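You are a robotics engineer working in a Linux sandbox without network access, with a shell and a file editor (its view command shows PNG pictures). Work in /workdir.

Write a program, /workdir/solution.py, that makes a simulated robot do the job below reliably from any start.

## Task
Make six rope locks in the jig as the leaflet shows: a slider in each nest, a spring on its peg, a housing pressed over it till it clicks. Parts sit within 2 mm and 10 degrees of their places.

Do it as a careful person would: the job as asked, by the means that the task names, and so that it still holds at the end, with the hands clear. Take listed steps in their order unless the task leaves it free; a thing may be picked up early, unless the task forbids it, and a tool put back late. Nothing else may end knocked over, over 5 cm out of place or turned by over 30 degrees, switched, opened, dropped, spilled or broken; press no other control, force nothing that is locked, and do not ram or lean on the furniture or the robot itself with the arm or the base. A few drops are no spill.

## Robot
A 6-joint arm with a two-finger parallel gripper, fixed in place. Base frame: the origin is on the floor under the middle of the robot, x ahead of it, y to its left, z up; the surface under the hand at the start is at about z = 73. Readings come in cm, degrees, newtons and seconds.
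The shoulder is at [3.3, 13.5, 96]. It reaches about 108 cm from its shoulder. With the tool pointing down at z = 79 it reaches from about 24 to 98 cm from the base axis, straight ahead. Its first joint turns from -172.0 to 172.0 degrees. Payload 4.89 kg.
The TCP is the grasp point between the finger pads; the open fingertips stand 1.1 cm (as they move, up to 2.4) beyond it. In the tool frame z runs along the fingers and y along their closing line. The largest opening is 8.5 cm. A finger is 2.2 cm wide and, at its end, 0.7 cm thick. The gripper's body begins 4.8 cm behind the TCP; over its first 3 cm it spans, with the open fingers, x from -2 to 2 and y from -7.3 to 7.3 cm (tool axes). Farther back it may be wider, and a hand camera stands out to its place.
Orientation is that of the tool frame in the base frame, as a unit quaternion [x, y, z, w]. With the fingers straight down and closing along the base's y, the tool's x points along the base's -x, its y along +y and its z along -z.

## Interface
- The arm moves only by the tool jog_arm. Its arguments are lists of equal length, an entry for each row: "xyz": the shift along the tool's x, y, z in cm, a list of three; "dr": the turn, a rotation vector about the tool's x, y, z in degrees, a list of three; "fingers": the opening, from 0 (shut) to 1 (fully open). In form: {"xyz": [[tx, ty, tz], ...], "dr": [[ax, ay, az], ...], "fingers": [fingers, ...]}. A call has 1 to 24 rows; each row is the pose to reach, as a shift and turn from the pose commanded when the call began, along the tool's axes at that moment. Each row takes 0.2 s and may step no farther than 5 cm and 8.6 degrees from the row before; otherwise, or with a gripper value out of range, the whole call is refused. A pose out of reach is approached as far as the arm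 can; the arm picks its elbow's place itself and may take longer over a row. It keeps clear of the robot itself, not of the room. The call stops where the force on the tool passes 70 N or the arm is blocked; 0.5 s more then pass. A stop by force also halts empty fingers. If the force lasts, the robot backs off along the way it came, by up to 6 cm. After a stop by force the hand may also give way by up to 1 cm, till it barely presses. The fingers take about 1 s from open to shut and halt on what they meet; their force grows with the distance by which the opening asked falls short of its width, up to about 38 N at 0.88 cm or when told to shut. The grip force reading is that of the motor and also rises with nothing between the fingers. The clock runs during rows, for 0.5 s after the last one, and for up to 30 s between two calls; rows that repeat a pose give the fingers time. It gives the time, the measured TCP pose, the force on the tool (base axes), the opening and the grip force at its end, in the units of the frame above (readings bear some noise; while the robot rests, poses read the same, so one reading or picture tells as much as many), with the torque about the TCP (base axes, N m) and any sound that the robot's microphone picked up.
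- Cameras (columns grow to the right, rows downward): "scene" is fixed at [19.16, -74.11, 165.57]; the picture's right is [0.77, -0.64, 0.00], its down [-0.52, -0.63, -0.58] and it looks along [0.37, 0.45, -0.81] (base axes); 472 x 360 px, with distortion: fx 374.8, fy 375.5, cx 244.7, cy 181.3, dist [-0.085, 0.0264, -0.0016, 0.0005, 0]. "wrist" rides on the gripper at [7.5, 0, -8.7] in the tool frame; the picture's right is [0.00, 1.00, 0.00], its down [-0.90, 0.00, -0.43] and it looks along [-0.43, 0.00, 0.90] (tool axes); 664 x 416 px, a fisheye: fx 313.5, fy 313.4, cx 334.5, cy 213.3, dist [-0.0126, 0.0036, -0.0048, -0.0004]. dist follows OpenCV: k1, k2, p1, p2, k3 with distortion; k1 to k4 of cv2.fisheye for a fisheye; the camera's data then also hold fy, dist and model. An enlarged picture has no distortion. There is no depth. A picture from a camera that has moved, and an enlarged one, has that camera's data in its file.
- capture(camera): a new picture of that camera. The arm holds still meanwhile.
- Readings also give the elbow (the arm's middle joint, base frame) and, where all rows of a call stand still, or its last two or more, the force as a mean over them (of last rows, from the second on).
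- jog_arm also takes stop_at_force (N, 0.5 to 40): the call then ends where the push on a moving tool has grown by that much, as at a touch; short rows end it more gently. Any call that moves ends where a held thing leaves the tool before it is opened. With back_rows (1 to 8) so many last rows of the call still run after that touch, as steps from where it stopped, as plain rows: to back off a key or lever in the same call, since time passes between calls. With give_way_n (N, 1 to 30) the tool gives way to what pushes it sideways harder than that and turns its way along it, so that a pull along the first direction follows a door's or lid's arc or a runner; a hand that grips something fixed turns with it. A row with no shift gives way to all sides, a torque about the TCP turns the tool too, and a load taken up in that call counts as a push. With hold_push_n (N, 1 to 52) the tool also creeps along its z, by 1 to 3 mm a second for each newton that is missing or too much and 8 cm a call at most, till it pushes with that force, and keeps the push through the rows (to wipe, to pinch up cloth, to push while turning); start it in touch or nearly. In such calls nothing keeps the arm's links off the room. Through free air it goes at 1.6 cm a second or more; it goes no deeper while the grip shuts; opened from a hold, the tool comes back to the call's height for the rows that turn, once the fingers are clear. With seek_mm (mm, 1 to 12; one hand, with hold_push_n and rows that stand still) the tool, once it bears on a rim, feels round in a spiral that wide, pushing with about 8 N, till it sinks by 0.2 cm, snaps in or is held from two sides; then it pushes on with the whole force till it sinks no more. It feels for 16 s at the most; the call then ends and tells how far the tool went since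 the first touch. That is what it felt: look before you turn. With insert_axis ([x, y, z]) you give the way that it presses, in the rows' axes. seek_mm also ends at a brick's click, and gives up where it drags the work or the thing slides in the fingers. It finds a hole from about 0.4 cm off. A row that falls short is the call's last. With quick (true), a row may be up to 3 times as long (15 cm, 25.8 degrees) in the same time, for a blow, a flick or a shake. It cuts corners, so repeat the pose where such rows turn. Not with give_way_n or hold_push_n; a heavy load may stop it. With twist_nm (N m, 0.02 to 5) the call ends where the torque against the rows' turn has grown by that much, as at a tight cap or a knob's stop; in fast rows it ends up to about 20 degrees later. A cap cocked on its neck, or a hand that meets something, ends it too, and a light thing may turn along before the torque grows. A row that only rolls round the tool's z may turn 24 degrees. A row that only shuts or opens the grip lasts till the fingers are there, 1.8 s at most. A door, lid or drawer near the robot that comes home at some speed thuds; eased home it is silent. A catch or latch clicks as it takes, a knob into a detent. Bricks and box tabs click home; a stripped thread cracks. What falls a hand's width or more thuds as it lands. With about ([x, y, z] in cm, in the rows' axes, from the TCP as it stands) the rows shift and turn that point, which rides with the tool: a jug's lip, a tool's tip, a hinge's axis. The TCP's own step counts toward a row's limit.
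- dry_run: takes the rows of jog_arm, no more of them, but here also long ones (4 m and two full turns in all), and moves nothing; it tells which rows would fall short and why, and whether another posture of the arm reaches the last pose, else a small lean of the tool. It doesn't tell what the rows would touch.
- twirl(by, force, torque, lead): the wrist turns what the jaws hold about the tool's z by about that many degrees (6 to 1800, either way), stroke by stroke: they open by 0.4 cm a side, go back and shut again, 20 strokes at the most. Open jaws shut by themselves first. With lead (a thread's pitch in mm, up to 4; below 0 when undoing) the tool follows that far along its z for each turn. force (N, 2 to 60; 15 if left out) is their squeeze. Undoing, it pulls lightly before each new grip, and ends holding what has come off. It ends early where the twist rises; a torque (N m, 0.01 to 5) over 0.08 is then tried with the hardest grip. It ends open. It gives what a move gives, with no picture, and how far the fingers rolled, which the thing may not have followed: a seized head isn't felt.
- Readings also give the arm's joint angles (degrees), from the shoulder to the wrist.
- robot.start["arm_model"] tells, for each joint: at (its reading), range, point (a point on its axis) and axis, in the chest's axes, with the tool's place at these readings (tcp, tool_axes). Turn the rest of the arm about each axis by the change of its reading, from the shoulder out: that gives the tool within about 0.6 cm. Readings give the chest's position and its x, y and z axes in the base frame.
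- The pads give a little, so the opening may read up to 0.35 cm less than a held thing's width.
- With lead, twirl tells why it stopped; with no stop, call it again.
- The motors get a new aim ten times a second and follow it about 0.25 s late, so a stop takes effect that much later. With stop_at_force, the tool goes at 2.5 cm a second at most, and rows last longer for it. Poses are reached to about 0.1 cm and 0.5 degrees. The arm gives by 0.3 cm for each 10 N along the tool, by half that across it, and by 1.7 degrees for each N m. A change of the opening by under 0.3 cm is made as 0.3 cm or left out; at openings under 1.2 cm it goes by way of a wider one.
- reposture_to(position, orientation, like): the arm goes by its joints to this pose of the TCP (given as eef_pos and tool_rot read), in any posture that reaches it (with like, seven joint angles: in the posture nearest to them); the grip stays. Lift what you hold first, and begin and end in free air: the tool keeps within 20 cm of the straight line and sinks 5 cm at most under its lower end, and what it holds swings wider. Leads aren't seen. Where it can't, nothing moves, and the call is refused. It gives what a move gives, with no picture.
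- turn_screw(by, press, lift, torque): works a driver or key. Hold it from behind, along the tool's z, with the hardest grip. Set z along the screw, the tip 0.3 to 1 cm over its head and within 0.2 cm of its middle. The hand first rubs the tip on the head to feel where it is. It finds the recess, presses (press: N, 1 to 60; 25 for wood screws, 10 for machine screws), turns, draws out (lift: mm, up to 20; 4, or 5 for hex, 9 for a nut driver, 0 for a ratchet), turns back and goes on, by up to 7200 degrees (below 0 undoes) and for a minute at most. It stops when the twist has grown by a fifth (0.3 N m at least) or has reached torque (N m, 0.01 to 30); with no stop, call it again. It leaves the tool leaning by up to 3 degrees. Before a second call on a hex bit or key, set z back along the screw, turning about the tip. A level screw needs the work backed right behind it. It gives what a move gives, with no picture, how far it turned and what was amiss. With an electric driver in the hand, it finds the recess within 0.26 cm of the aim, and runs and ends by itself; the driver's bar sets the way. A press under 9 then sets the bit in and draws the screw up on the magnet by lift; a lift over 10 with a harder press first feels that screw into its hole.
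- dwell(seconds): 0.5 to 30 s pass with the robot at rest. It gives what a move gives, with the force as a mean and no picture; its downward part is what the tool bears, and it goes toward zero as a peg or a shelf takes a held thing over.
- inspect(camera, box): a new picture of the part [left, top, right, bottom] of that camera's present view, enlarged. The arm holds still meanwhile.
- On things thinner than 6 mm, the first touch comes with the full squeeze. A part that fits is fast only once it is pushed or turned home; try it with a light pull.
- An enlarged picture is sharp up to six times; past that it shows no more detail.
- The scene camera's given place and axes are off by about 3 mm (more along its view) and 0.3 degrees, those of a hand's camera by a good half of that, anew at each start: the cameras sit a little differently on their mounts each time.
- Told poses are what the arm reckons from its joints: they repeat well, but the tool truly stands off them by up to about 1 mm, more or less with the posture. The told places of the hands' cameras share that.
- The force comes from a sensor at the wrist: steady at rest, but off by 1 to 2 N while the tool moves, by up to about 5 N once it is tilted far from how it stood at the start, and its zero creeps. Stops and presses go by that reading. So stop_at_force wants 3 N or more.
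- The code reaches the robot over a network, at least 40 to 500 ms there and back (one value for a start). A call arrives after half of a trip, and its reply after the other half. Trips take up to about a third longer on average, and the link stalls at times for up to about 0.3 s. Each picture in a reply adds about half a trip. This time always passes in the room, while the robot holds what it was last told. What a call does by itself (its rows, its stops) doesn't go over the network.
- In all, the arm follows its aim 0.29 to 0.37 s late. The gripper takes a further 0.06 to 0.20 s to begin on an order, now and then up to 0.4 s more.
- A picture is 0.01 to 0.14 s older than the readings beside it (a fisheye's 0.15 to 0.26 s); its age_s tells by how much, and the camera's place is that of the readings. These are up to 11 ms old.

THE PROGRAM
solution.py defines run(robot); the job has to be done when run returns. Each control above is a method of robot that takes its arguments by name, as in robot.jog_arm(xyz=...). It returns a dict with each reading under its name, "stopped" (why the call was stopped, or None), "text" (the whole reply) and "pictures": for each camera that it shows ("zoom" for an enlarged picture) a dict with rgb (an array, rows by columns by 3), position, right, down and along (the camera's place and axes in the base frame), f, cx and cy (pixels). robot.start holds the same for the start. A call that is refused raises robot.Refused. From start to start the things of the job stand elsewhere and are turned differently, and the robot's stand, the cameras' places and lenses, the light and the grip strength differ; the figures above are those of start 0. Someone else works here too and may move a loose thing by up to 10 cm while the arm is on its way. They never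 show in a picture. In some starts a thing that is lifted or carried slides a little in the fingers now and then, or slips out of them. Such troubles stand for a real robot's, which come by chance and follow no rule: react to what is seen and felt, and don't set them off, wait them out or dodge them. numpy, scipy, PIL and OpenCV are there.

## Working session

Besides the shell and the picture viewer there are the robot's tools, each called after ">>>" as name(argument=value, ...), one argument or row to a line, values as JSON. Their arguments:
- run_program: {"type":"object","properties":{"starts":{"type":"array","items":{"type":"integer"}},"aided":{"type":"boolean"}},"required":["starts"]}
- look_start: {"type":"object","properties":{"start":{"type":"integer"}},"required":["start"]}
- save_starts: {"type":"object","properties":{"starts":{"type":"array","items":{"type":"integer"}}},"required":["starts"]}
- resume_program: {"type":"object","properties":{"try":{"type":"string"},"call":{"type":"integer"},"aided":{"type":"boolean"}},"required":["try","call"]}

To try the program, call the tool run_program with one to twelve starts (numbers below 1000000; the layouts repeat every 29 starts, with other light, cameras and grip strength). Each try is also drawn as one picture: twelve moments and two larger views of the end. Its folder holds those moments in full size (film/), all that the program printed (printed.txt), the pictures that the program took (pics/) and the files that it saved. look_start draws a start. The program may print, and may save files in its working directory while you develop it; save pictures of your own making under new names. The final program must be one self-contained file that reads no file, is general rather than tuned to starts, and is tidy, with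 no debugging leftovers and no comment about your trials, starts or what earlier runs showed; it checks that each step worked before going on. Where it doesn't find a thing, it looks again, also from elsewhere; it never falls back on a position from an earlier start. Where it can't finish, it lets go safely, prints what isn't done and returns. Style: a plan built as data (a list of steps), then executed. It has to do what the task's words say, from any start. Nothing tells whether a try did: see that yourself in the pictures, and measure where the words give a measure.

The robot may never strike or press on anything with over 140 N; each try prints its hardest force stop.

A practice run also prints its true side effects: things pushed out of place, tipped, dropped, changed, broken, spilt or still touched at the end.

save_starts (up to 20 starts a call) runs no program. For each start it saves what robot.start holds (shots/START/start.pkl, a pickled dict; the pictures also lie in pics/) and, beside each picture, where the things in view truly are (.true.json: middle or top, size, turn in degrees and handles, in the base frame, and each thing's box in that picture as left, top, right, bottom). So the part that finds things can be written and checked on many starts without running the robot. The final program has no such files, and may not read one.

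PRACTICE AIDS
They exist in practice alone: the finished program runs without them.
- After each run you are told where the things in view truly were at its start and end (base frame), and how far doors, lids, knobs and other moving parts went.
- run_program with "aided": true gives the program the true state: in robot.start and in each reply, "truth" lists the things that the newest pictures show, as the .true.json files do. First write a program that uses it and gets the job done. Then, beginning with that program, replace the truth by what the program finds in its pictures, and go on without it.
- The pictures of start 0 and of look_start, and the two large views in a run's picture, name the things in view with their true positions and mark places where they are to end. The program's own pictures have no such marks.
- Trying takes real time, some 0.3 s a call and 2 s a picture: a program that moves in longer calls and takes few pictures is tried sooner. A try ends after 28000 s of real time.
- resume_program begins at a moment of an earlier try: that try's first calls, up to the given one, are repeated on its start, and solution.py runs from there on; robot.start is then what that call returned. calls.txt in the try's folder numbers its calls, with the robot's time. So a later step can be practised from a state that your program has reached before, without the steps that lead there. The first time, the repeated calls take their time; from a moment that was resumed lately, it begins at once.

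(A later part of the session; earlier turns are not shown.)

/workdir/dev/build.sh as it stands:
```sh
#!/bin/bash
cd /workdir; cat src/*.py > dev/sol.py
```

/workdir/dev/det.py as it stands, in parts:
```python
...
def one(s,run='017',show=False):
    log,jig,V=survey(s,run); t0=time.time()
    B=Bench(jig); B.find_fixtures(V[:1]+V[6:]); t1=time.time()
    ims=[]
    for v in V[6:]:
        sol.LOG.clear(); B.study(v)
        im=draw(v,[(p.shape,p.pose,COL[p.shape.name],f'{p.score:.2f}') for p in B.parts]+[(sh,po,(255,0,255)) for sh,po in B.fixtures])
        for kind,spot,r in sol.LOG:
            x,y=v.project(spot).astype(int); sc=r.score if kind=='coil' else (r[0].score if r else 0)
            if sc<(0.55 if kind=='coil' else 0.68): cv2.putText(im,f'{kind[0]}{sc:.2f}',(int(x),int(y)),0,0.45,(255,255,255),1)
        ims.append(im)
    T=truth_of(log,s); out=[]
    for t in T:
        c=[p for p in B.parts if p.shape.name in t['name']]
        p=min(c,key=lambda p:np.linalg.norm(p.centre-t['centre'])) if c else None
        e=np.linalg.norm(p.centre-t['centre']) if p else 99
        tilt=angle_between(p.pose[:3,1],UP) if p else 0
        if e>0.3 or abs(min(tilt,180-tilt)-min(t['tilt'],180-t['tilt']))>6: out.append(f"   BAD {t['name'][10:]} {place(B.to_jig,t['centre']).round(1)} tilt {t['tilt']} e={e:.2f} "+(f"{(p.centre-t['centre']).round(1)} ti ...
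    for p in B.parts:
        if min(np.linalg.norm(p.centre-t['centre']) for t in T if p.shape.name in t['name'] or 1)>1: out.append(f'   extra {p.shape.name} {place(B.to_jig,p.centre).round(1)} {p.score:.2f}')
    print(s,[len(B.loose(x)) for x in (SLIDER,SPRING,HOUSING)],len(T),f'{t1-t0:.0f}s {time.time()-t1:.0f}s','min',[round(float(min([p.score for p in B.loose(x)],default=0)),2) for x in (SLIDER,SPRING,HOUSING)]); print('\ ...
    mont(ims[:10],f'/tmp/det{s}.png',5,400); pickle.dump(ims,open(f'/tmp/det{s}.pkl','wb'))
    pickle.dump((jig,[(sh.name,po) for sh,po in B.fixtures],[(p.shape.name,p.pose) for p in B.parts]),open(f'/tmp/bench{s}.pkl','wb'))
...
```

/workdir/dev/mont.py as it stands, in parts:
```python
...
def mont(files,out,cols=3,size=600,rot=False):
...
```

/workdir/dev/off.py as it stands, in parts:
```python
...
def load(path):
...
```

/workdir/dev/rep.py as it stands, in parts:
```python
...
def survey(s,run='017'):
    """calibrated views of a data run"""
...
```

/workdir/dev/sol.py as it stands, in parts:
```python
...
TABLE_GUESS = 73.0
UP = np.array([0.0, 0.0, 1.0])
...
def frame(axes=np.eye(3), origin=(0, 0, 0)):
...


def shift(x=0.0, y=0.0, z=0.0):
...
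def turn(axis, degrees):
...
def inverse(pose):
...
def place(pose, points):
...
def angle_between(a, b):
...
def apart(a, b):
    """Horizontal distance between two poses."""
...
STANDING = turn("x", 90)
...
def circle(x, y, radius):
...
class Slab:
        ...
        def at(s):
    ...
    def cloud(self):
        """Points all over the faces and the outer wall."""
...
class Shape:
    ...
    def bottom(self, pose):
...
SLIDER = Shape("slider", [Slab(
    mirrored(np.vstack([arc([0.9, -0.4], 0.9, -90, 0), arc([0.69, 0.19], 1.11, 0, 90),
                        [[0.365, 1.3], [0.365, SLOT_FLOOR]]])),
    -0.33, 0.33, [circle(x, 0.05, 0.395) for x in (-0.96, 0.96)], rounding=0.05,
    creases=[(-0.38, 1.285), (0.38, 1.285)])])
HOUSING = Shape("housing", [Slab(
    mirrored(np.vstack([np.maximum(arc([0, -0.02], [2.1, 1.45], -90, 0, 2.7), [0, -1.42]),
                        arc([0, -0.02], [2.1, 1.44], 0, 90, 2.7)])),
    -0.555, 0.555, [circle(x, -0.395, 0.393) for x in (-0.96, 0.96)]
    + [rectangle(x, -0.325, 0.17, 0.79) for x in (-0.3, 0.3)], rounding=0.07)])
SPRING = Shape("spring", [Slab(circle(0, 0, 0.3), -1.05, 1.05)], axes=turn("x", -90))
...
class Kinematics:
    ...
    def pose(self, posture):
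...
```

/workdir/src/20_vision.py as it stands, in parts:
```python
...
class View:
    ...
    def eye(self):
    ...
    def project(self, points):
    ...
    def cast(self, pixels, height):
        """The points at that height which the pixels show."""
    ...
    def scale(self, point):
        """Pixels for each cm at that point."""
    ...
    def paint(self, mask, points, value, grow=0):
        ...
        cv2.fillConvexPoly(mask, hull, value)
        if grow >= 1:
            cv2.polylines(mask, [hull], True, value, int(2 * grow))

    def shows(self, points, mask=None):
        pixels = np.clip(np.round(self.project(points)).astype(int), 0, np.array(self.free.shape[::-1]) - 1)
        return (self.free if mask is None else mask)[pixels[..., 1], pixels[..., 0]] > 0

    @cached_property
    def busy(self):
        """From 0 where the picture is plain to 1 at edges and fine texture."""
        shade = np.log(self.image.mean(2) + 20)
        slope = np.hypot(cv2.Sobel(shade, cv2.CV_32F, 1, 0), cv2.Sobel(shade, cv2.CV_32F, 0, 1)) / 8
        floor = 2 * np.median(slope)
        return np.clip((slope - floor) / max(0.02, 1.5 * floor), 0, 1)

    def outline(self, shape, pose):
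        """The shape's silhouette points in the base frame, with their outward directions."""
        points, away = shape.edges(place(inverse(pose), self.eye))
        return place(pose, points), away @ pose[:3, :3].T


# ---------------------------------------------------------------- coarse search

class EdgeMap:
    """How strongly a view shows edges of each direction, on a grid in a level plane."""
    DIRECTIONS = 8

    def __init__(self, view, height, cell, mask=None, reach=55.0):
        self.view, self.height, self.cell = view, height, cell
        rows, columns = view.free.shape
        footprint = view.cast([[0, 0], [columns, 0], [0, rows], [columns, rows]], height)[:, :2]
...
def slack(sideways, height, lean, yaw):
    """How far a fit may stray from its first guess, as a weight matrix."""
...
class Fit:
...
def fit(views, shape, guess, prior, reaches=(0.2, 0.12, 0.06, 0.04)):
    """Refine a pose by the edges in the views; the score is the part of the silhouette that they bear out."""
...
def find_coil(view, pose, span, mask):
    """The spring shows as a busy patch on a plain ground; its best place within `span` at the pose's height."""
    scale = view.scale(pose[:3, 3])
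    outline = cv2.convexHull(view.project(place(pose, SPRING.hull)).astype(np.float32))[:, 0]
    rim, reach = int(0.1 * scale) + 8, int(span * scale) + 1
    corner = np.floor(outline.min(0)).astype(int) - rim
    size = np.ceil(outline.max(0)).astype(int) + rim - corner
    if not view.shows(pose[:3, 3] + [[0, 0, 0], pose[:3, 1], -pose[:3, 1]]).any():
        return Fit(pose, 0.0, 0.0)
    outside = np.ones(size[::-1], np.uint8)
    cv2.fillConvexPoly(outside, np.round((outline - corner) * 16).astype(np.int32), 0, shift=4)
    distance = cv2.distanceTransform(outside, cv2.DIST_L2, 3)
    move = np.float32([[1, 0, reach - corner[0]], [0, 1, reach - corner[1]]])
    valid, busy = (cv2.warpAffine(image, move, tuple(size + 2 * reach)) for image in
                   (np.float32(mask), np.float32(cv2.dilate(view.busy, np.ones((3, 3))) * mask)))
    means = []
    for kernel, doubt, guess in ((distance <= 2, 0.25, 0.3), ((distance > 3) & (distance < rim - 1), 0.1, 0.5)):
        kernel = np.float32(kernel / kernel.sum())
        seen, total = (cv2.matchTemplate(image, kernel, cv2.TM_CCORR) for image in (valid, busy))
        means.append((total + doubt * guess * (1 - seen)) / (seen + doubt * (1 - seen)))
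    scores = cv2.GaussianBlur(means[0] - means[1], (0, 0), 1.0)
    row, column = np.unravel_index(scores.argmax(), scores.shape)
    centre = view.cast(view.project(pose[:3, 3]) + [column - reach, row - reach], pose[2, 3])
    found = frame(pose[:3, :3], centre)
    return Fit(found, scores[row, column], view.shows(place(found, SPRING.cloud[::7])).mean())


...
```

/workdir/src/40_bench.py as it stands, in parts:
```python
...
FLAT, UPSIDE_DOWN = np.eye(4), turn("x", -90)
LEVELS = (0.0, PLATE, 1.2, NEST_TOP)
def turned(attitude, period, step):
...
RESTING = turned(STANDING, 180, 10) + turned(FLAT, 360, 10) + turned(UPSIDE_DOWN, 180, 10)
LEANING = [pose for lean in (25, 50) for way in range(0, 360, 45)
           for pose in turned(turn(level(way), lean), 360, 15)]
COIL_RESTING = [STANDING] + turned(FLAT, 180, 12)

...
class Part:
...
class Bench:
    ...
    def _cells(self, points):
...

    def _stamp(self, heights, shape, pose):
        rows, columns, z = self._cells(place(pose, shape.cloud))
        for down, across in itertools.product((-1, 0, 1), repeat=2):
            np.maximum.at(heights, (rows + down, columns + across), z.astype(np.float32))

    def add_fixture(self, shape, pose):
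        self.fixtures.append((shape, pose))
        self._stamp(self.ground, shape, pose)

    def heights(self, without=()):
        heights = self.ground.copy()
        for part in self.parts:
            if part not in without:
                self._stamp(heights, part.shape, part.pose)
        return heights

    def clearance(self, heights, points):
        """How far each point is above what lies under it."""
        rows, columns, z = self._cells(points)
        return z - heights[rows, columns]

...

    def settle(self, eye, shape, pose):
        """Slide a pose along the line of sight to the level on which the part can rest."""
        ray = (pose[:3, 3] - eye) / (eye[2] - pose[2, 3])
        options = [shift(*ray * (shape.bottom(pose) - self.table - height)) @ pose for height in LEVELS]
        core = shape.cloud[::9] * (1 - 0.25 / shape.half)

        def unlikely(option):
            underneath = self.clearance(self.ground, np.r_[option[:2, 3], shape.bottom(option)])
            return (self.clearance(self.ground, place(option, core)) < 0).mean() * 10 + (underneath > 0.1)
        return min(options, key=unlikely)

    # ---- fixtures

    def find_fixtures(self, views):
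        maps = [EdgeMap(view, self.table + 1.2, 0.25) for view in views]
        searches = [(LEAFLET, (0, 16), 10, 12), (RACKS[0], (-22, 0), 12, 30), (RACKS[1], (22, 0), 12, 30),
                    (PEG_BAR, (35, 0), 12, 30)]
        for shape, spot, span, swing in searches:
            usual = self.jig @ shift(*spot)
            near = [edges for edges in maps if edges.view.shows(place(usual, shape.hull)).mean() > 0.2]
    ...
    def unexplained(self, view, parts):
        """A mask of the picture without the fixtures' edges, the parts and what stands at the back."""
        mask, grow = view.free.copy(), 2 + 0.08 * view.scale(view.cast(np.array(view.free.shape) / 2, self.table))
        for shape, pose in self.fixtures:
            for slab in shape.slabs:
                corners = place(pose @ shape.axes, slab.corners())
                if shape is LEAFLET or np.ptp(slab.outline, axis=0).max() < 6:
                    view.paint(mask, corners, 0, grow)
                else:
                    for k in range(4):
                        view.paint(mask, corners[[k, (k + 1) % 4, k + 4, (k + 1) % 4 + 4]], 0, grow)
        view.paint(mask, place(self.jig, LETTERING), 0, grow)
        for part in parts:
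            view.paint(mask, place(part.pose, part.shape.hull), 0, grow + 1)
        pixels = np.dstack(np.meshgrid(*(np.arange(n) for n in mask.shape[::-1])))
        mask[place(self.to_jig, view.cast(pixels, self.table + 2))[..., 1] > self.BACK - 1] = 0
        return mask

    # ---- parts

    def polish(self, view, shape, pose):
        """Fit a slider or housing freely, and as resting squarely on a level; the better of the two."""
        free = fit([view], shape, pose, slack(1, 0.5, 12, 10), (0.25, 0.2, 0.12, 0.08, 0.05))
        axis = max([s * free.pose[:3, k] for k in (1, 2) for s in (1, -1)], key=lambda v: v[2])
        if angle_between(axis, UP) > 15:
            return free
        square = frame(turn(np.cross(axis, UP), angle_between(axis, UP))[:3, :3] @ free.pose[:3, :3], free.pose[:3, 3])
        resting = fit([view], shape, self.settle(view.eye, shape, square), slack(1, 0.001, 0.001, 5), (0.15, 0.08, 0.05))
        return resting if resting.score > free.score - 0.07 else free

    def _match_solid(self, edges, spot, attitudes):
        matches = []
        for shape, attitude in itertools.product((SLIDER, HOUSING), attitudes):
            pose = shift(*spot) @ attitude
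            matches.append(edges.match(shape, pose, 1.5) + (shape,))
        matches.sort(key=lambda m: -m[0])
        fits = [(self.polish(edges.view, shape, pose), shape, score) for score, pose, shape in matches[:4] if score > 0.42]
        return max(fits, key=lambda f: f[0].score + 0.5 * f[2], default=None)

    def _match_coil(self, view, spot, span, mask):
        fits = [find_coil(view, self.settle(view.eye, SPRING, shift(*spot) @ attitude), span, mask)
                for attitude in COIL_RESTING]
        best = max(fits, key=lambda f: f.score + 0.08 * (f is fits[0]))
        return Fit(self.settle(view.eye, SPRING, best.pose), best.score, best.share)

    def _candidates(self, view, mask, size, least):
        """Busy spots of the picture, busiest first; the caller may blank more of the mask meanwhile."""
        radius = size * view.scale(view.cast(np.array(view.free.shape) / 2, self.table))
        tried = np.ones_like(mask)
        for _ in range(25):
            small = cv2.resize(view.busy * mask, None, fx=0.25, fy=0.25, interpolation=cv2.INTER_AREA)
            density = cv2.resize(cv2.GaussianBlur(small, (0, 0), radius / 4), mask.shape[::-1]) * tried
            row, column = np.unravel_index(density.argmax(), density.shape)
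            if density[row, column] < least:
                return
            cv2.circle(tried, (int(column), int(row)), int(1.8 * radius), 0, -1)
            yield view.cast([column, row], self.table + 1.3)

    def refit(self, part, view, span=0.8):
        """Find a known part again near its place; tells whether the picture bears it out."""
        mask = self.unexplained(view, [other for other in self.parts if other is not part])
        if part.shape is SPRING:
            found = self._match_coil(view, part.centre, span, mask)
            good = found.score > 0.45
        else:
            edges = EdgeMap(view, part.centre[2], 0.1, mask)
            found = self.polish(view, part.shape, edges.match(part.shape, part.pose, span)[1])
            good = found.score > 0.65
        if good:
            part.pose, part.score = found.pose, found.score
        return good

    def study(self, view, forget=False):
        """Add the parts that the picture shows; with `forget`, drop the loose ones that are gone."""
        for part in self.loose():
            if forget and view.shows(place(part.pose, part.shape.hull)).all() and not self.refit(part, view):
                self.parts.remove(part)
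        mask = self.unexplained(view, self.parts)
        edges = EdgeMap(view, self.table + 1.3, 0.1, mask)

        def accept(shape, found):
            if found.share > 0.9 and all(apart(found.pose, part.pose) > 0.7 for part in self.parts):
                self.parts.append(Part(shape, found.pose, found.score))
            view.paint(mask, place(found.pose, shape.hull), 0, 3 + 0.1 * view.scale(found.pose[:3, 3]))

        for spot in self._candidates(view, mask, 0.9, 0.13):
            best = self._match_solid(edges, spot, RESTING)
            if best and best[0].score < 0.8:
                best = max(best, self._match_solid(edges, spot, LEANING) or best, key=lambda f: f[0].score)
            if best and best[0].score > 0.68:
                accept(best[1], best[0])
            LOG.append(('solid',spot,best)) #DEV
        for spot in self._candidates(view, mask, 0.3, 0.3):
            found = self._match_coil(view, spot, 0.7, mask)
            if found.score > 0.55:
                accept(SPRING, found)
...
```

View /tmp/m.png

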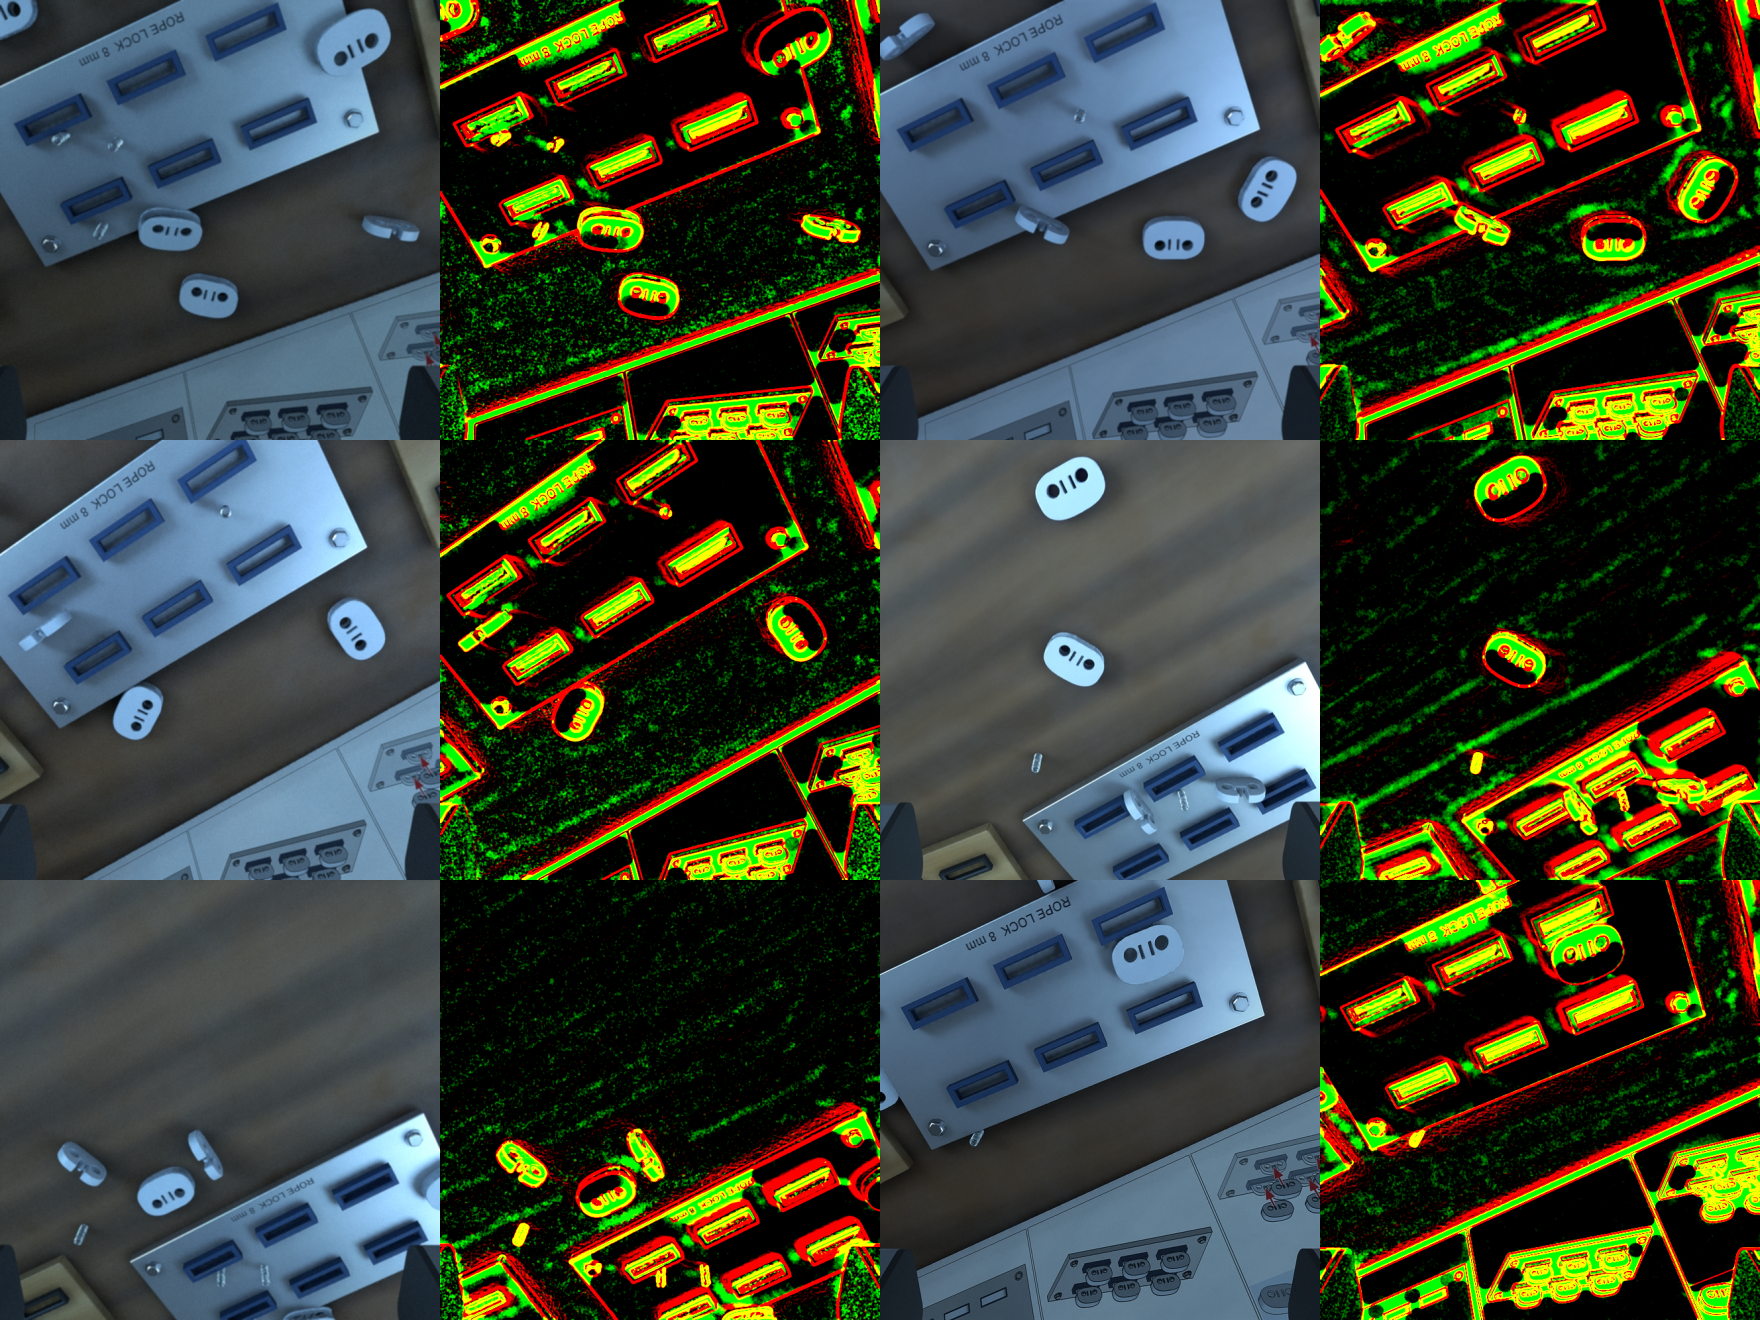

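```bash
cd /workdir; python3 - <<'E'
p='src/20_vision.py'; s=open(p).read()
a=s.index("    @cached_property\n    def busy"); b=s.index("    def outline(self, shape, pose):")
s=s[:a]+'''    @cached_property
    def typical_scale(self):
        return self.scale(self.cast(np.array(self.free.shape[::-1]) / 2, TABLE_GUESS + 1))

    @cached_property
    def busy(self):
        """From 0 where the picture is plain to 1 at edges and fine texture."""
        shade = np.log(self.image.mean(2) + 20)
        slope = np.hypot(cv2.Sobel(shade, cv2.CV_32F, 1, 0), cv2.Sobel(shade, cv2.CV_32F, 0, 1)) / 8
        floor = 2 * float(np.median(slope))
        return cv2.dilate(np.clip((slope - floor) / max(0.02, 1.5 * floor), 0, 1), np.ones((3, 3)))

    @cached_property
    def glitter(self):
        """High where the picture is busy and also shows something slim and brighter than its ground."""
        shade, shrink = np.log(self.image + 20), min(1.0, 24 / self.typical_scale)
        small = cv2.resize(shade, None, fx=shrink, fy=shrink, interpolation=cv2.INTER_AREA)
        disc = cv2.getStructuringElement(cv2.MORPH_ELLIPSE, (int(0.95 * shrink * self.typical_scale) | 1,) * 2)
        excess = (shade - cv2.resize(cv2.morphologyEx(small, cv2.MORPH_OPEN, disc), shade.shape[1::-1])).max(2)
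        floor = float(np.median(excess))
        return np.minimum(self.busy, np.clip((excess - 1.5 * floor) / max(0.05, 2 * floor), 0, 1))

'''+s[b:]
s=s.replace("""(np.float32(mask), np.float32(cv2.dilate(view.busy, np.ones((3, 3))) * mask)))""","""(np.float32(mask), view.glitter * mask))""")
s=s.replace("The spring shows as a busy patch","The spring shows as a glittering patch")
open(p,'w').write(s)

p='src/40_bench.py'; s=open(p).read()
a=s.index("    def _stamp("); b=s.index("    def clearance(")
s=s[:a]+'''    def _stamp(self, heights, shape, pose):
        rows, columns, z = self._cells(place(pose, shape.cloud))
        for down, across in itertools.product((0, 1), repeat=2):
            np.maximum.at(heights, (rows + down, columns + across), z.astype(np.float32))

    def add_fixture(self, shape, pose):
        self.fixtures.append((shape, pose))
        self._stamp(self.ground, shape, pose)
        self.ground = cv2.morphologyEx(self.ground, cv2.MORPH_CLOSE, np.ones((3, 3)))
        self.shrunk, self.swollen = cv2.erode(self.ground, np.ones((7, 7))), cv2.dilate(self.ground, np.ones((3, 3)))

    def heights(self, without=()):
        heights = self.ground.copy()
        for part in self.parts:
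            if part not in without:
                self._stamp(heights, part.shape, part.pose)
        return heights

'''+s[b:]
a=s.index("    def settle("); b=s.index("    # ---- fixtures")
s=s[:a]+'''    def resting(self, eye, shape, pose, levels):
        """Those poses on the line of sight, bottom at one of the levels, where the part neither sinks nor hovers."""
        ray = (pose[:3, 3] - eye) / (eye[2] - pose[2, 3])
        moves = np.outer(shape.bottom(pose) - self.table - np.asarray(levels), ray)
        clouds = place(pose, shape.cloud[::5]) + moves[:, None]
        rests = (self.clearance(self.shrunk, clouds).min(1) > -0.1) & (self.clearance(self.swollen, clouds).min(1) < 0.1)
        return [shift(*move) @ pose for move in moves[rests]]

'''+s[b:]
s=s.replace("2 + 0.08 * view.scale(view.cast(np.array(view.free.shape) / 2, self.table))","2 + 0.08 * view.typical_scale")
a=s.index("    # ---- parts")
s=s[:a]+'''    # ---- parts

    def polish(self, view, shape, pose):
        """Fit a slider or housing as it may rest: squarely on a level or, if that is clearly worse, leaning."""
        free = fit([view], shape, pose, slack(1, 0.5, 12, 10), (0.25, 0.2, 0.12, 0.08, 0.05))
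        if free.score < 0.5:
            return NOTHING
        axis = max([s * free.pose[:3, k] for k in (1, 2) for s in (1, -1)], key=lambda v: v[2])
        lean, fits = angle_between(axis, UP), [NOTHING]
        if lean < 20:
            square = frame(turn(np.cross(axis, UP), lean)[:3, :3] @ free.pose[:3, :3], free.pose[:3, 3])
            fits += [fit([view], shape, option, slack(1, 0.001, 0.001, 5), (0.15, 0.08, 0.05))
                     for option in self.resting(view.eye, shape, square, LEVELS)]
        options = self.resting(view.eye, shape, free.pose, np.arange(0, 2, 0.1))
        if options and free.score > max(f.score for f in fits) + 0.06:
            nearest = min(options, key=lambda option: abs(option[2, 3] - free.pose[2, 3]))
            leaning = fit([view], shape, nearest, slack(1, 0.01, 6, 5), (0.15, 0.08, 0.05))
            fits.append(Fit(leaning.pose, leaning.score - 0.06, leaning.share))
        return max(fits, key=lambda f: f.score)

    def _match_solid(self, edges, spot, attitudes):
        matches = [edges.match(shape, shift(*spot) @ attitude, 1.5) + (shape,)
                   for shape, attitude in itertools.product((SLIDER, HOUSING), attitudes)]
        matches.sort(key=lambda m: -m[0])
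        fits = [(self.polish(edges.view, shape, pose), shape) for score, pose, shape in matches[:5] if score > 0.42]
        return max(fits, key=lambda f: f[0].score, default=(NOTHING, None)), matches[0][0]

    def _match_coil(self, view, spot, mask):
        def match(attitude):
            found = find_coil(view, shift(*spot) @ attitude, 0.7, mask)
            options = self.resting(view.eye, SPRING, found.pose, LEVELS)
            return max([find_coil(view, option, 0.15, mask) for option in options] + [NOTHING], key=lambda f: f.score)
        standing = match(STANDING)
        lying = match(max(COIL_LYING, key=lambda attitude: find_coil(view, shift(*spot) @ attitude, 0.7, mask).score))
        return lying if lying.score > standing.score + 0.08 else standing

    def _candidates(self, view, mask, size, least):
        """Glittering spots of the picture, strongest first; the caller may blank more of the mask meanwhile."""
        radius, tried = size * view.typical_scale, np.ones_like(mask)
        for _ in range(20):
            small = cv2.resize(view.glitter * mask, None, fx=0.25, fy=0.25, interpolation=cv2.INTER_AREA)
            density = cv2.resize(cv2.GaussianBlur(small, (0, 0), radius / 4), mask.shape[::-1]) * tried
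            row, column = np.unravel_index(density.argmax(), density.shape)
            if density[row, column] < least:
                return
            cv2.circle(tried, (int(column), int(row)), int(1.8 * radius), 0, -1)
            self.density=density[row, column] #DEV
            yield view.cast([column, row], self.table + 1.3)

    def study(self, view):
        """Add the parts that the picture shows."""
        mask = self.unexplained(view, self.parts)
        edges = EdgeMap(view, self.table + 1.3, 0.1, mask)

        def accept(shape, found):
            view.paint(mask, place(found.pose, shape.hull), 0, 3 + 0.1 * view.typical_scale)
            twins = [part for part in self.parts if apart(found.pose, part.pose) < (0.8 if shape is SPRING else 1.3)
                     and (part.shape is SPRING) == (shape is SPRING)]
            if found.share > 0.9 and all(part.nest is None and part.score < found.score for part in twins):
                self.parts = [part for part in self.parts if part not in twins] + [Part(shape, found.pose, found.score)]

        for spot in self._candidates(view, mask, 0.9, 0.07):
            (found, shape), coarse = self._match_solid(edges, spot, RESTING)
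            if found.score < 0.8 and coarse > 0.35:
                found, shape = max((found, shape), self._match_solid(edges, spot, LEANING)[0], key=lambda f: f[0].score)
            if found.score > 0.65:
                accept(shape, found)
            LOG.append(('solid',spot,found,self.density,coarse)) #DEV
        for spot in self._candidates(view, mask, 0.3, 0.15):
            found = self._match_coil(view, spot, mask)
            if found.score > 0.3:
                accept(SPRING, found)
            LOG.append(('coil',spot,found,self.density,0)) #DEV
LOG=[] #DEV
'''
s=s.replace("COIL_RESTING = [STANDING] + turned(FLAT, 180, 12)","COIL_LYING = turned(FLAT, 180, 12)\nNOTHING = Fit(np.eye(4), 0.0, 0.0)")
open(p,'w').write(s)
p='dev/det.py'; s=open(p).read()
s=s.replace("""        for kind,spot,r in sol.LOG:
            x,y=v.project(spot).astype(int); sc=r.score if kind=='coil' else (r[0].score if r else 0)
            if sc<(0.55 if kind=='coil' else 0.68): cv2""","""        for kind,spot,r,den,co in sol.LOG:
            x,y=v.project(spot).astype(int); sc=r.score; ALL.append((kind,spot,r,den,co))
            if sc<(0.3 if kind=='coil' else 0.65): cv2""").replace("    ims=[]\n","    ims=[]; ALL=[]\n")
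s=s.replace("    mont(ims[:10]","    pickle.dump((ALL,T),open(f'/tmp/all{s}.pkl','wb'))\n    mont(ims[:10]")
open(p,'w').write(s)
E
sed -i '/print(shape.name,round(max/d' src/40_bench.py
cat > dev/det10.sh <<'E'
cd /workdir; bash dev/build.sh; (OMP_NUM_THREADS=1 python3 dev/det.py 0 1 2 3 4 > /tmp/a.txt 2>&1 & OMP_NUM_THREADS=1 python3 dev/det.py 5 6 7 8 9 > /tmp/b.txt 2>&1; wait); cat /tmp/a.txt /tmp/b.txt
E
bash dev/det10.sh
```

```text
0 [6, 27, 6] 18 2s 49s min [0.7, 0.3, 0.85]
   BAD housing [-19.3   0.5   1.8] tilt 90 e=0.12 [0.  0.  0.1] tilt 81 sc 0.85
   extra spring [-12.4   4.7   1.3] 0.36
   extra spring [-12.4   0.9   1.3] 0.38
   extra spring [ 1.2 -4.   1.5] 0.30
   extra spring [-1.4 -4.1  1.5] 0.44
   extra spring [20.3 -8.3  1.3] 0.39
   extra spring [17.2 -8.3  1.3] 0.38
   extra spring [10.2 -6.   1.3] 0.38
   extra spring [-17.   -2.    2.9] 0.38
   extra spring [-23.6  -2.8   2.3] 0.31
   extra spring [ -0.5 -47.2   0.3] 0.52
   extra spring [ -3.1 -46.7   0.3] 0.62
   extra spring [  1.8 -43.7   1.1] 0.41
   extra spring [  2.2 -41.7   1.1] 0.43
   extra spring [  2.3 -46.    1.1] 0.38
   extra spring [  0.5 -41.2   1.1] 0.32
   extra spring [  1.9 -40.3   1.1] 0.33
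   extra spring [-10.  -41.2   1.1] 0.36
   extra spring [ -4.3 -47.2   1.1] 0.33
   extra spring [ 17.6 -46.3   1.1] 0.35
   extra spring [ 24.7 -44.3   1.1] 0.40
   extra spring [ 25.  -40.2   1.1] 0.35
1 [6, 38, 6] 16 2s 56s min [0.72, 0.3, 0.78]
   extra housing [-25.2  13.4   0.5] 0.91
   extra spring [-17.    4.9   2.2] 0.33
   extra spring [-16.9   0.1   1.5] 0.39
   extra spring [-16.9  -5.6   1.5] 0.30
   extra spring [-18.6   7.7   1.5] 0.38
   extra spring [12.   4.   2.3] 0.34
   extra spring [28.7 -1.3  2.3] 0.38
   extra spring [12.  -5.   2.1] 0.37
   extra housing [ -5.  -23.6   0.8] 0.92
   extra spring [-1.5 -4.2  1.5] 0.41
   extra spring [-3.9 -1.1  2. ] 0.35
   extra spring [ 1.2 -4.4  1.3] 0.33
   extra spring [16.1 -4.5  1.5] 0.35
   extra spring [-23.1  -0.5   2.2] 0.34
   extra spring [-23.1  -6.1   2.2] 0.33
   extra spring [-26.2  -8.5   1.5] 0.36
   extra spring [-28.5   5.4   1.5] 0.34
   extra spring [-28.6  -5.7   1.5] 0.35
   extra spring [ -2.9 -47.1   0.3] 0.62
   extra spring [ -1.  -47.4   0.3] 0.59
   extra spring [ -6.7 -41.3   1. ] 0.51
   extra spring [  2.6 -46.4   1.1] 0.47
   extra spring [  2.  -44.1   1.1] 0.43
   extra spring [  2.4 -42.2   1.1] 0.46
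   extra spring [  0.7 -41.6   1.1] 0.37
   extra spring [ -4.2 -47.6   1. ] 0.39
   extra spring [  3.2 -40.    1.1] 0.40
   extra spring [  2.2 -40.6   1.1] 0.33
   extra spring [ 13.3 -39.6   1.1] 0.31
   extra spring [ 24.7 -44.6   1.1] 0.47
   extra spring [ 25.2 -40.7   1.1] 0.48
   extra spring [ 25.6 -39.9   1.1] 0.37
   extra spring [ 24.7 -45.5   1.1] 0.33
   extra spring [ 27.5 -39.7   1.1] 0.37
2 [6, 36, 6] 18 2s 65s min [0.72, 0.3, 0.73]
   BAD slider [13.5  0.1  0.6] tilt 75 e=0.29 [-0.1 -0.1 -0.3] tilt 90 sc 0.72
   BAD spring [37.3 14.9  1. ] tilt 0 e=0.34 [ 0.1 -0.3  0. ] tilt 0 sc 0.78
   extra spring [-28.8   5.6   2.1] 0.30
   extra spring [-12.3   4.6   1.3] 0.38
   extra spring [-16.9   5.6   1.5] 0.35
   extra spring [-16.9   0.    1.5] 0.34
   extra spring [-18.4   7.7   1.5] 0.31
   extra spring [52.8 21.3  0.3] 0.42
   extra spring [53.8 20.1  0.3] 0.40
   extra spring [-1.  -4.3  1.3] 0.33
   extra spring [ 1.4 -4.4  1.3] 0.51
   extra spring [16.5 -7.4  1.5] 0.34
   extra spring [-10.6  -5.1   2.2] 0.34
   extra spring [-16.6  -6.7   2.8] 0.46
   extra spring [-23.   -0.6   2.2] 0.33
   extra spring [-23.   -6.4   2.8] 0.34
   extra spring [-12.5  -5.4   2. ] 0.36
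   extra spring [-28.7  -6.    2.1] 0.35
   extra spring [ -2.6 -47.2   0.3] 0.61
   extra spring [ -0.2 -47.7   0.3] 0.56
   extra spring [ -6.4 -43.1   1.1] 0.54
   extra spring [  2.9 -46.5   1.1] 0.44
   extra spring [  2.4 -44.2   1.1] 0.43
   extra spring [  0.9 -47.9   1.1] 0.38
   extra spring [  2.8 -42.3   1.1] 0.42
   extra spring [  1.1 -41.8   1.1] 0.31
   extra spring [  3.5 -40.1   1.1] 0.39
   extra spring [  2.9 -41.3   1.1] 0.31
   extra spring [ 25.  -44.8   1.1] 0.45
   extra spring [ 26.  -40.5   0.3] 0.47
   extra spring [ 27.8 -39.8   1.1] 0.44
   extra spring [ 25.  -45.7   1.1] 0.31
3 [5, 20, 6] 18 2s 58s min [0.77, 0.3, 0.73]
   BAD slider [28.1 -2.3  2.5] tilt 0 e=18.76 
   BAD housing [-16.2 -23.4   0.6] tilt 90 e=0.32 [ 0.  -0.   0.3] tilt 81 sc 0.81
   extra spring [-12.4   4.1   1.3] 0.48
   extra spring [12.   4.   2.2] 0.30
   extra spring [27.8 -2.4  1.5] 0.56
   extra spring [ 1.2 -4.7  1.3] 0.40
   extra spring [-1.  -4.7  1.3] 0.41
   extra spring [ -2.6 -46.9   0.3] 0.63
   extra spring [ -0.  -47.4   0.3] 0.65
   extra spring [ -8.  -42.8   1.1] 0.45
   extra spring [  2.2 -43.9   1.1] 0.42
   extra spring [  2.7 -42.    1.1] 0.40
   extra spring [  2.8 -46.2   1.1] 0.36
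   extra spring [ 21.3 -48.6   0.3] 0.54
   extra spring [ 24.9 -44.6   1.1] 0.35
   extra spring [ 26.  -40.4   0.3] 0.36
4 [5, 23, 6] 16 2s 58s min [0.82, 0.3, 0.75]
   BAD slider [9.8 1.1 2.3] tilt 0 e=8.44 
   BAD housing [-2.9  0.3  1.6] tilt 90 e=0.07 [ 0.  -0.   0.1] tilt 100 sc 0.79
   extra housing [-35.8  12.4   0.5] 0.88
   extra housing [-2.5 11.9  0.6] 0.89
   extra spring [-12.4   4.7   1.3] 0.39
   extra spring [10.4  2.1  1.3] 0.33
   extra spring [10.4  0.3  1.3] 0.36
   extra spring [-0.8 -4.6  1.3] 0.31
   extra spring [-10.8  -6.1   1.3] 0.38
   extra spring [-3.6 -1.   1.3] 0.31
   extra spring [-23.1  -0.6   2.2] 0.31
   extra spring [ -1.4 -46.6   0.3] 0.53
   extra spring [ -3.3 -46.3   0.3] 0.64
   extra spring [  0.1 -46.9   1.1] 0.45
   extra spring [  1.7 -43.3   1.1] 0.42
   extra spring [  2.1 -41.3   1.1] 0.40
   extra spring [  5.4 -44.4   1.1] 0.32
   extra spring [  5.7 -39.8   1.1] 0.30
   extra spring [ 24.7 -44.1   1.1] 0.37
   extra spring [ 25.2 -40.1   1.1] 0.30
5 [6, 40, 6] 18 2s 55s min [0.76, 0.3, 0.85]
   extra spring [-12.4  -4.    2. ] 0.31
   extra spring [-16.9   4.8   2.2] 0.31
   extra spring [-12.4   0.1   1.3] 0.43
   extra spring [-16.9  -0.8   2.2] 0.31
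   extra spring [-12.4   4.    1.3] 0.42
   extra spring [-18.3   7.6   1.5] 0.32
   extra spring [-12.4  -2.4   1.3] 0.31
   extra spring [ 1.3 -4.1  1.3] 0.38
   extra spring [-1.3 -4.1  1.3] 0.55
   extra spring [16.9 -5.6  2.3] 0.30
   extra spring [-10.6  -5.1   2.2] 0.34
   extra spring [-23.    4.9   2.2] 0.30
   extra spring [-22.9  -6.5   2.8] 0.33
   extra spring [-23.   -0.6   2.2] 0.32
   extra spring [-16.5  -6.7   2.8] 0.39
   extra spring [-12.4  -5.5   2. ] 0.35
   extra spring [-28.5  -6.    2.2] 0.31
   extra spring [-28.5  -0.2   1.5] 0.31
   extra spring [ -2.7 -47.1   0.3] 0.61
   extra spring [ -0.1 -47.6   0.3] 0.58
   extra spring [  1.2 -48.7   0.3] 0.49
   extra spring [  2.8 -46.4   1. ] 0.46
   extra spring [  2.2 -44.1   1. ] 0.45
   extra spring [ -6.6 -41.3   1. ] 0.52
   extra spring [  2.6 -42.1   1. ] 0.47
   extra spring [  0.9 -41.6   1. ] 0.34
   extra spring [  3.4 -40.    1. ] 0.38
   extra spring [ -4.  -47.6   1. ] 0.35
   extra spring [  2.4 -40.6   1. ] 0.31
   extra spring [ 13.6 -39.7   1. ] 0.30
   extra spring [ 24.9 -44.7   1.1] 0.47
   extra spring [ 25.3 -40.7   1.1] 0.51
   extra spring [ 27.1 -39.9   0.3] 0.46
   extra spring [ 25.5 -46.1   1.1] 0.31
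6 [5, 38, 6] 18 2s 64s min [0.77, 0.3, 0.77]
   BAD slider [0.3 1.  2.2] tilt 0 e=11.92 
   extra spring [-12.4   4.    1.3] 0.42
   extra spring [-16.9   5.6   1.5] 0.32
   extra spring [1.8 0.6 2. ] 0.40
   extra spring [12.1  4.1  2.2] 0.35
   extra spring [32.3  8.4  1.3] 0.34
   extra spring [54.9 18.8  0.3] 0.31
   extra spring [52.7 21.2  0.3] 0.31
   extra spring [-0.4  1.2  1.3] 0.44
   extra spring [-1.  -4.6  1.3] 0.41
   extra spring [ 1.4 -4.6  1.3] 0.47
   extra spring [-10.6  -5.1   2.3] 0.32
   extra spring [-16.5  -6.7   2.9] 0.41
   extra spring [-23.   -0.6   2.3] 0.32
   extra spring [-12.4  -5.4   2.1] 0.41
   extra spring [-16.4  -0.8   2.3] 0.35
   extra spring [-12.4   0.9   1.3] 0.43
   extra spring [-12.4  -2.5   1.3] 0.41
   extra spring [-28.7  -5.6   1.5] 0.32
   extra spring [ -2.5 -47.2   0.3] 0.60
   extra spring [ -0.7 -47.5   0.3] 0.60
   extra spring [ -6.3 -43.2   1.1] 0.50
   extra spring [  1.5 -48.9   0.3] 0.52
   extra spring [  2.5 -44.2   1. ] 0.43
   extra spring [  3.  -46.5   1. ] 0.44
   extra spring [  2.8 -42.2   1. ] 0.42
   extra spring [  1.1 -41.8   1. ] 0.30
   extra spring [  3.  -41.3   1. ] 0.36
   extra spring [ 21.3 -48.9   0.3] 0.55
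   extra spring [ 24.9 -44.8   1. ] 0.40
   extra spring [ 26.  -40.6   0.3] 0.47
   extra spring [ 28.  -39.8   1. ] 0.31
7 [6, 24, 6] 18 2s 57s min [0.7, 0.3, 0.74]
   BAD spring [-5.7 -0.6  2. ] tilt 0 e=0.32 [0.2 0.2 0. ] tilt 0 sc 0.39
   extra spring [-12.4   4.    1.3] 0.50
   extra spring [-12.5  -3.8   1.3] 0.33
   extra spring [52.  23.   0.3] 0.36
   extra spring [55.3 18.5  0.3] 0.35
   extra spring [-1.  -4.6  1.3] 0.33
   extra spring [ 1.3 -4.6  1.3] 0.37
   extra spring [ -3.2 -46.6   0.3] 0.65
   extra spring [ -0.8 -47.    0.3] 0.56
   extra spring [  0.2 -47.    1. ] 0.36
   extra spring [  1.7 -43.5   1. ] 0.42
   extra spring [  2.1 -41.6   1. ] 0.45
   extra spring [  2.2 -45.8   1. ] 0.37
   extra spring [  0.5 -41.1   1. ] 0.33
   extra spring [  5.9 -40.    1. ] 0.33
   extra spring [  1.9 -40.2   1. ] 0.33
   extra spring [ -4.1 -46.4   1. ] 0.30
   extra spring [ 24.8 -44.4   1. ] 0.45
   extra spring [ 25.9 -40.3   0.3] 0.38
8 [6, 23, 6] 18 2s 59s min [0.78, 0.3, 0.75]
   BAD housing [-22.   -9.4   1.4] tilt 134 e=0.45 [-0.1 -0.1  0.4] tilt 94 sc 0.75
   BAD housing [-1.9 -0.4  1.6] tilt 90 e=0.11 [ 0.  -0.1  0.1] tilt 97 sc 0.81
   extra spring [-12.4   4.7   1.3] 0.36
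   extra spring [-14.7   4.4   1.3] 0.30
   extra spring [12.1  4.1  2.3] 0.32
   extra spring [-1.5 -4.   1.3] 0.37
   extra spring [ 1.2 -4.6  1.3] 0.34
   extra spring [-12.3  -4.4   1.3] 0.48
   extra spring [-12.3  -1.7   1.3] 0.48
   extra spring [-12.3   1.7   1.3] 0.49
   extra spring [ -2.5 -47.2   0.3] 0.60
   extra spring [ -0.1 -47.6   0.3] 0.55
   extra spring [ -6.2 -43.1   1.1] 0.45
   extra spring [  2.5 -44.2   1.1] 0.35
   extra spring [  2.9 -42.2   1.1] 0.33
   extra spring [  0.8 -48.5   1.1] 0.32
   extra spring [ 25.1 -44.7   1.1] 0.30
   extra spring [ 26.1 -40.4   0.3] 0.33
   extra spring [ 27.9 -39.6   1.1] 0.34
9 [6, 39, 6] 18 2s 50s min [0.78, 0.3, 0.76]
   extra spring [-12.4  -4.    2. ] 0.30
   extra spring [-12.4   4.    1.3] 0.47
   extra spring [-17.   -0.8   2.3] 0.31
   extra spring [-18.8   7.6   1.5] 0.30
   extra spring [-12.4   1.5   1.3] 0.37
   extra spring [12.   4.1  2.1] 0.34
   extra spring [ 19.  -12.3   1. ] 0.40
   extra spring [-1.1 -4.7  1.3] 0.41
   extra spring [ 1.3 -4.7  1.3] 0.50
   extra spring [-10.6  -5.1   2. ] 0.36
   extra spring [-2.  -3.   2.8] 0.35
   extra spring [-23.   -0.6   2.3] 0.35
   extra spring [-23.   -6.5   2.8] 0.31
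   extra spring [-16.5  -6.8   2.8] 0.39
   extra spring [-12.5  -5.6   2. ] 0.37
   extra spring [-12.4  -1.4   1.3] 0.44
   extra spring [-28.6  -6.1   2.1] 0.35
   extra spring [-28.6   5.3   1.5] 0.32
   extra spring [ -2.9 -47.    0.3] 0.61
   extra spring [ -0.6 -47.3   0.3] 0.60
   extra spring [  2.1 -44.    1. ] 0.42
   extra spring [  2.6 -46.2   1. ] 0.45
   extra spring [ -6.6 -41.1   1. ] 0.48
   extra spring [  2.5 -42.    1. ] 0.46
   extra spring [  0.8 -41.5   1. ] 0.36
   extra spring [ -4.1 -47.4   1. ] 0.34
   extra spring [  2.3 -40.5   1. ] 0.34
   extra spring [  3.5 -40.    1. ] 0.32
   extra spring [ 24.8 -44.5   1. ] 0.47
   extra spring [ 25.2 -40.6   1. ] 0.46
   extra spring [ 24.8 -45.4   1. ] 0.35
   extra spring [ 25.9 -39.9   1. ] 0.34
   extra spring [ 27.7 -39.8   1. ] 0.31
```

```bash
cd /workdir; cat > /tmp/sp.py <<'E'
import sys; sys.path.insert(0,'/workdir/dev')
from det import *
for s in range(10):
    ALL,T=pickle.load(open(f'/tmp/all{s}.pkl','rb')); jig=pickle.load(open(f'/tmp/bench{s}.pkl','rb'))[0]
    C=np.array([t['centre'] for t in T]); o={'coil':[],'solid':[]}; nf={'coil':0,'solid':0}; fd=[]
    for k,spot,r,den,co in ALL:
        d=np.linalg.norm(C[:,:2]-spot[:2],axis=1); i=d.argmin()
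        if d[i]<(1 if k=='coil' else 2) and (('spring' in T[i]['name'])==(k=='coil')): o[k].append((r.score,den,co,i))
        elif place(inverse(jig),spot)[1]>-38:
            nf[k]+=1
            if k=='solid': fd.append((den,co))
    print(s,nf,'coil',' '.join(f'{a:.2f}/{b:.2f}' for a,b,c,i in sorted(o['coil'])[:5]),'| solid',' '.join(f'{a:.2f}/{b:.2f}/{c:.2f}' for a,b,c,i in sorted(o['solid'])[:6]), 'minden %.2f'%min(b for a,b,c,i in o['solid'] if a>.65),'minco %.2f'%min(c for a,b,c,i in o['solid'] if a>.65),np.percentile(fd,[50,90],axis=0).T.ravel())
ims=[]
for s,p in ((3,(28.1,-2.3,2.5)),(4,(9.8,1.1,2.3)),(6,(.3,1,2.2)),(8,(-22,-9.4,1.4)),(7,(-5.7,-.6,2)),(0,(-19.3,.5,1.8))):
    log,jig,V=survey(s); D=pickle.load(open(f'/tmp/det{s}.pkl','rb')); c=place(jig,p); n=0
    for v,im in zip(V[6:],D):
        if v.shows(c) and n<3:
            n+=1; x,y=v.project(c); ims.append(cv2.getRectSubPix(im,(150,150),(float(x),float(y))))
mont(ims,'/tmp/m.png',5,300)
E
python3 /tmp/sp.py
```

```text
0 {'coil': 37, 'solid': 24} coil 0.73/0.72 0.77/0.73 0.77/0.70 0.78/0.77 0.80/0.73 | solid 0.00/0.11/0.28 0.00/0.11/0.28 0.70/0.23/0.85 0.76/0.22/0.49 0.76/0.38/0.84 0.85/0.33/0.88 minden 0.22 minco 0.49 [0.08 0.19 0.3  0.48]
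1 {'coil': 106, 'solid': 38} coil 0.51/0.58 0.78/0.74 0.82/0.71 0.83/0.76 0.84/0.77 | solid 0.00/0.10/0.33 0.00/0.10/0.35 0.72/0.23/0.91 0.73/0.30/0.64 0.77/0.08/0.49 0.78/0.35/0.58 minden 0.08 minco 0.49 [0.09 0.18 0.3  0.5 ]
2 {'coil': 97, 'solid': 41} coil 0.74/0.77 0.75/0.59 0.77/0.72 0.78/0.69 0.79/0.71 | solid 0.00/0.08/0.27 0.00/0.12/0.28 0.00/0.16/0.25 0.00/0.21/0.30 0.00/0.23/0.29 0.00/0.23/0.29 minden 0.30 minco 0.55 [0.1  0.25 0.33 0.6 ]
3 {'coil': 51, 'solid': 30} coil 0.28/0.16 0.53/0.50 0.66/0.69 0.71/0.56 0.79/0.65 | solid 0.00/0.09/0.42 0.00/0.14/0.41 0.56/0.33/0.47 0.60/0.13/0.45 0.64/0.47/0.46 0.65/0.27/0.45 minden 0.13 minco 0.45 [0.11 0.3  0.27 0.38]
4 {'coil': 30, 'solid': 28} coil 0.72/0.65 0.80/0.77 0.83/0.76 0.85/0.74 0.85/0.73 | solid 0.00/0.10/0.49 0.58/0.10/0.54 0.58/0.10/0.56 0.58/0.16/0.59 0.58/0.26/0.55 0.75/0.29/0.89 minden 0.29 minco 0.62 [0.09 0.27 0.39 0.52]
5 {'coil': 83, 'solid': 32} coil 0.38/0.65 0.72/0.58 0.73/0.82 0.80/0.70 0.83/0.75 | solid 0.76/0.36/0.80 0.78/0.47/0.52 0.84/0.33/0.92 0.85/0.36/0.98 0.85/0.35/0.83 0.87/0.37/0.97 minden 0.27 minco 0.52 [0.09 0.19 0.34 0.52]
6 {'coil': 88, 'solid': 43} coil 0.80/0.67 0.81/0.80 0.86/0.77 0.88/0.77 0.89/0.78 | solid 0.00/0.09/0.42 0.42/0.08/0.68 0.48/0.17/0.69 0.56/0.15/0.54 0.58/0.09/0.56 0.58/0.08/0.56 minden 0.29 minco 0.52 [0.09 0.35 0.32 0.51]
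7 {'coil': 57, 'solid': 36} coil 0.39/0.38 0.71/0.56 0.78/0.77 0.85/0.77 0.86/0.76 | solid 0.00/0.11/0.25 0.00/0.15/0.34 0.70/0.23/0.91 0.74/0.33/0.94 0.76/0.34/0.93 0.78/0.36/0.83 minden 0.23 minco 0.83 [0.1  0.28 0.33 0.46]
8 {'coil': 58, 'solid': 52} coil 0.58/0.62 0.65/0.62 0.79/0.77 0.79/0.71 0.81/0.76 | solid 0.00/0.12/0.32 0.75/0.25/0.43 0.75/0.23/0.58 0.76/0.11/0.41 0.78/0.15/0.92 0.81/0.29/0.90 minden 0.11 minco 0.41 [0.09 0.27 0.28 0.47]
9 {'coil': 70, 'solid': 21} coil 0.45/0.40 0.81/0.75 0.87/0.78 0.89/0.77 0.89/0.76 | solid 0.00/0.09/0.34 0.00/0.10/0.39 0.00/0.22/0.39 0.76/0.34/0.93 0.78/0.28/0.74 0.80/0.33/0.96 minden 0.28 minco 0.53 [0.08 0.19 0.29 0.43]
```

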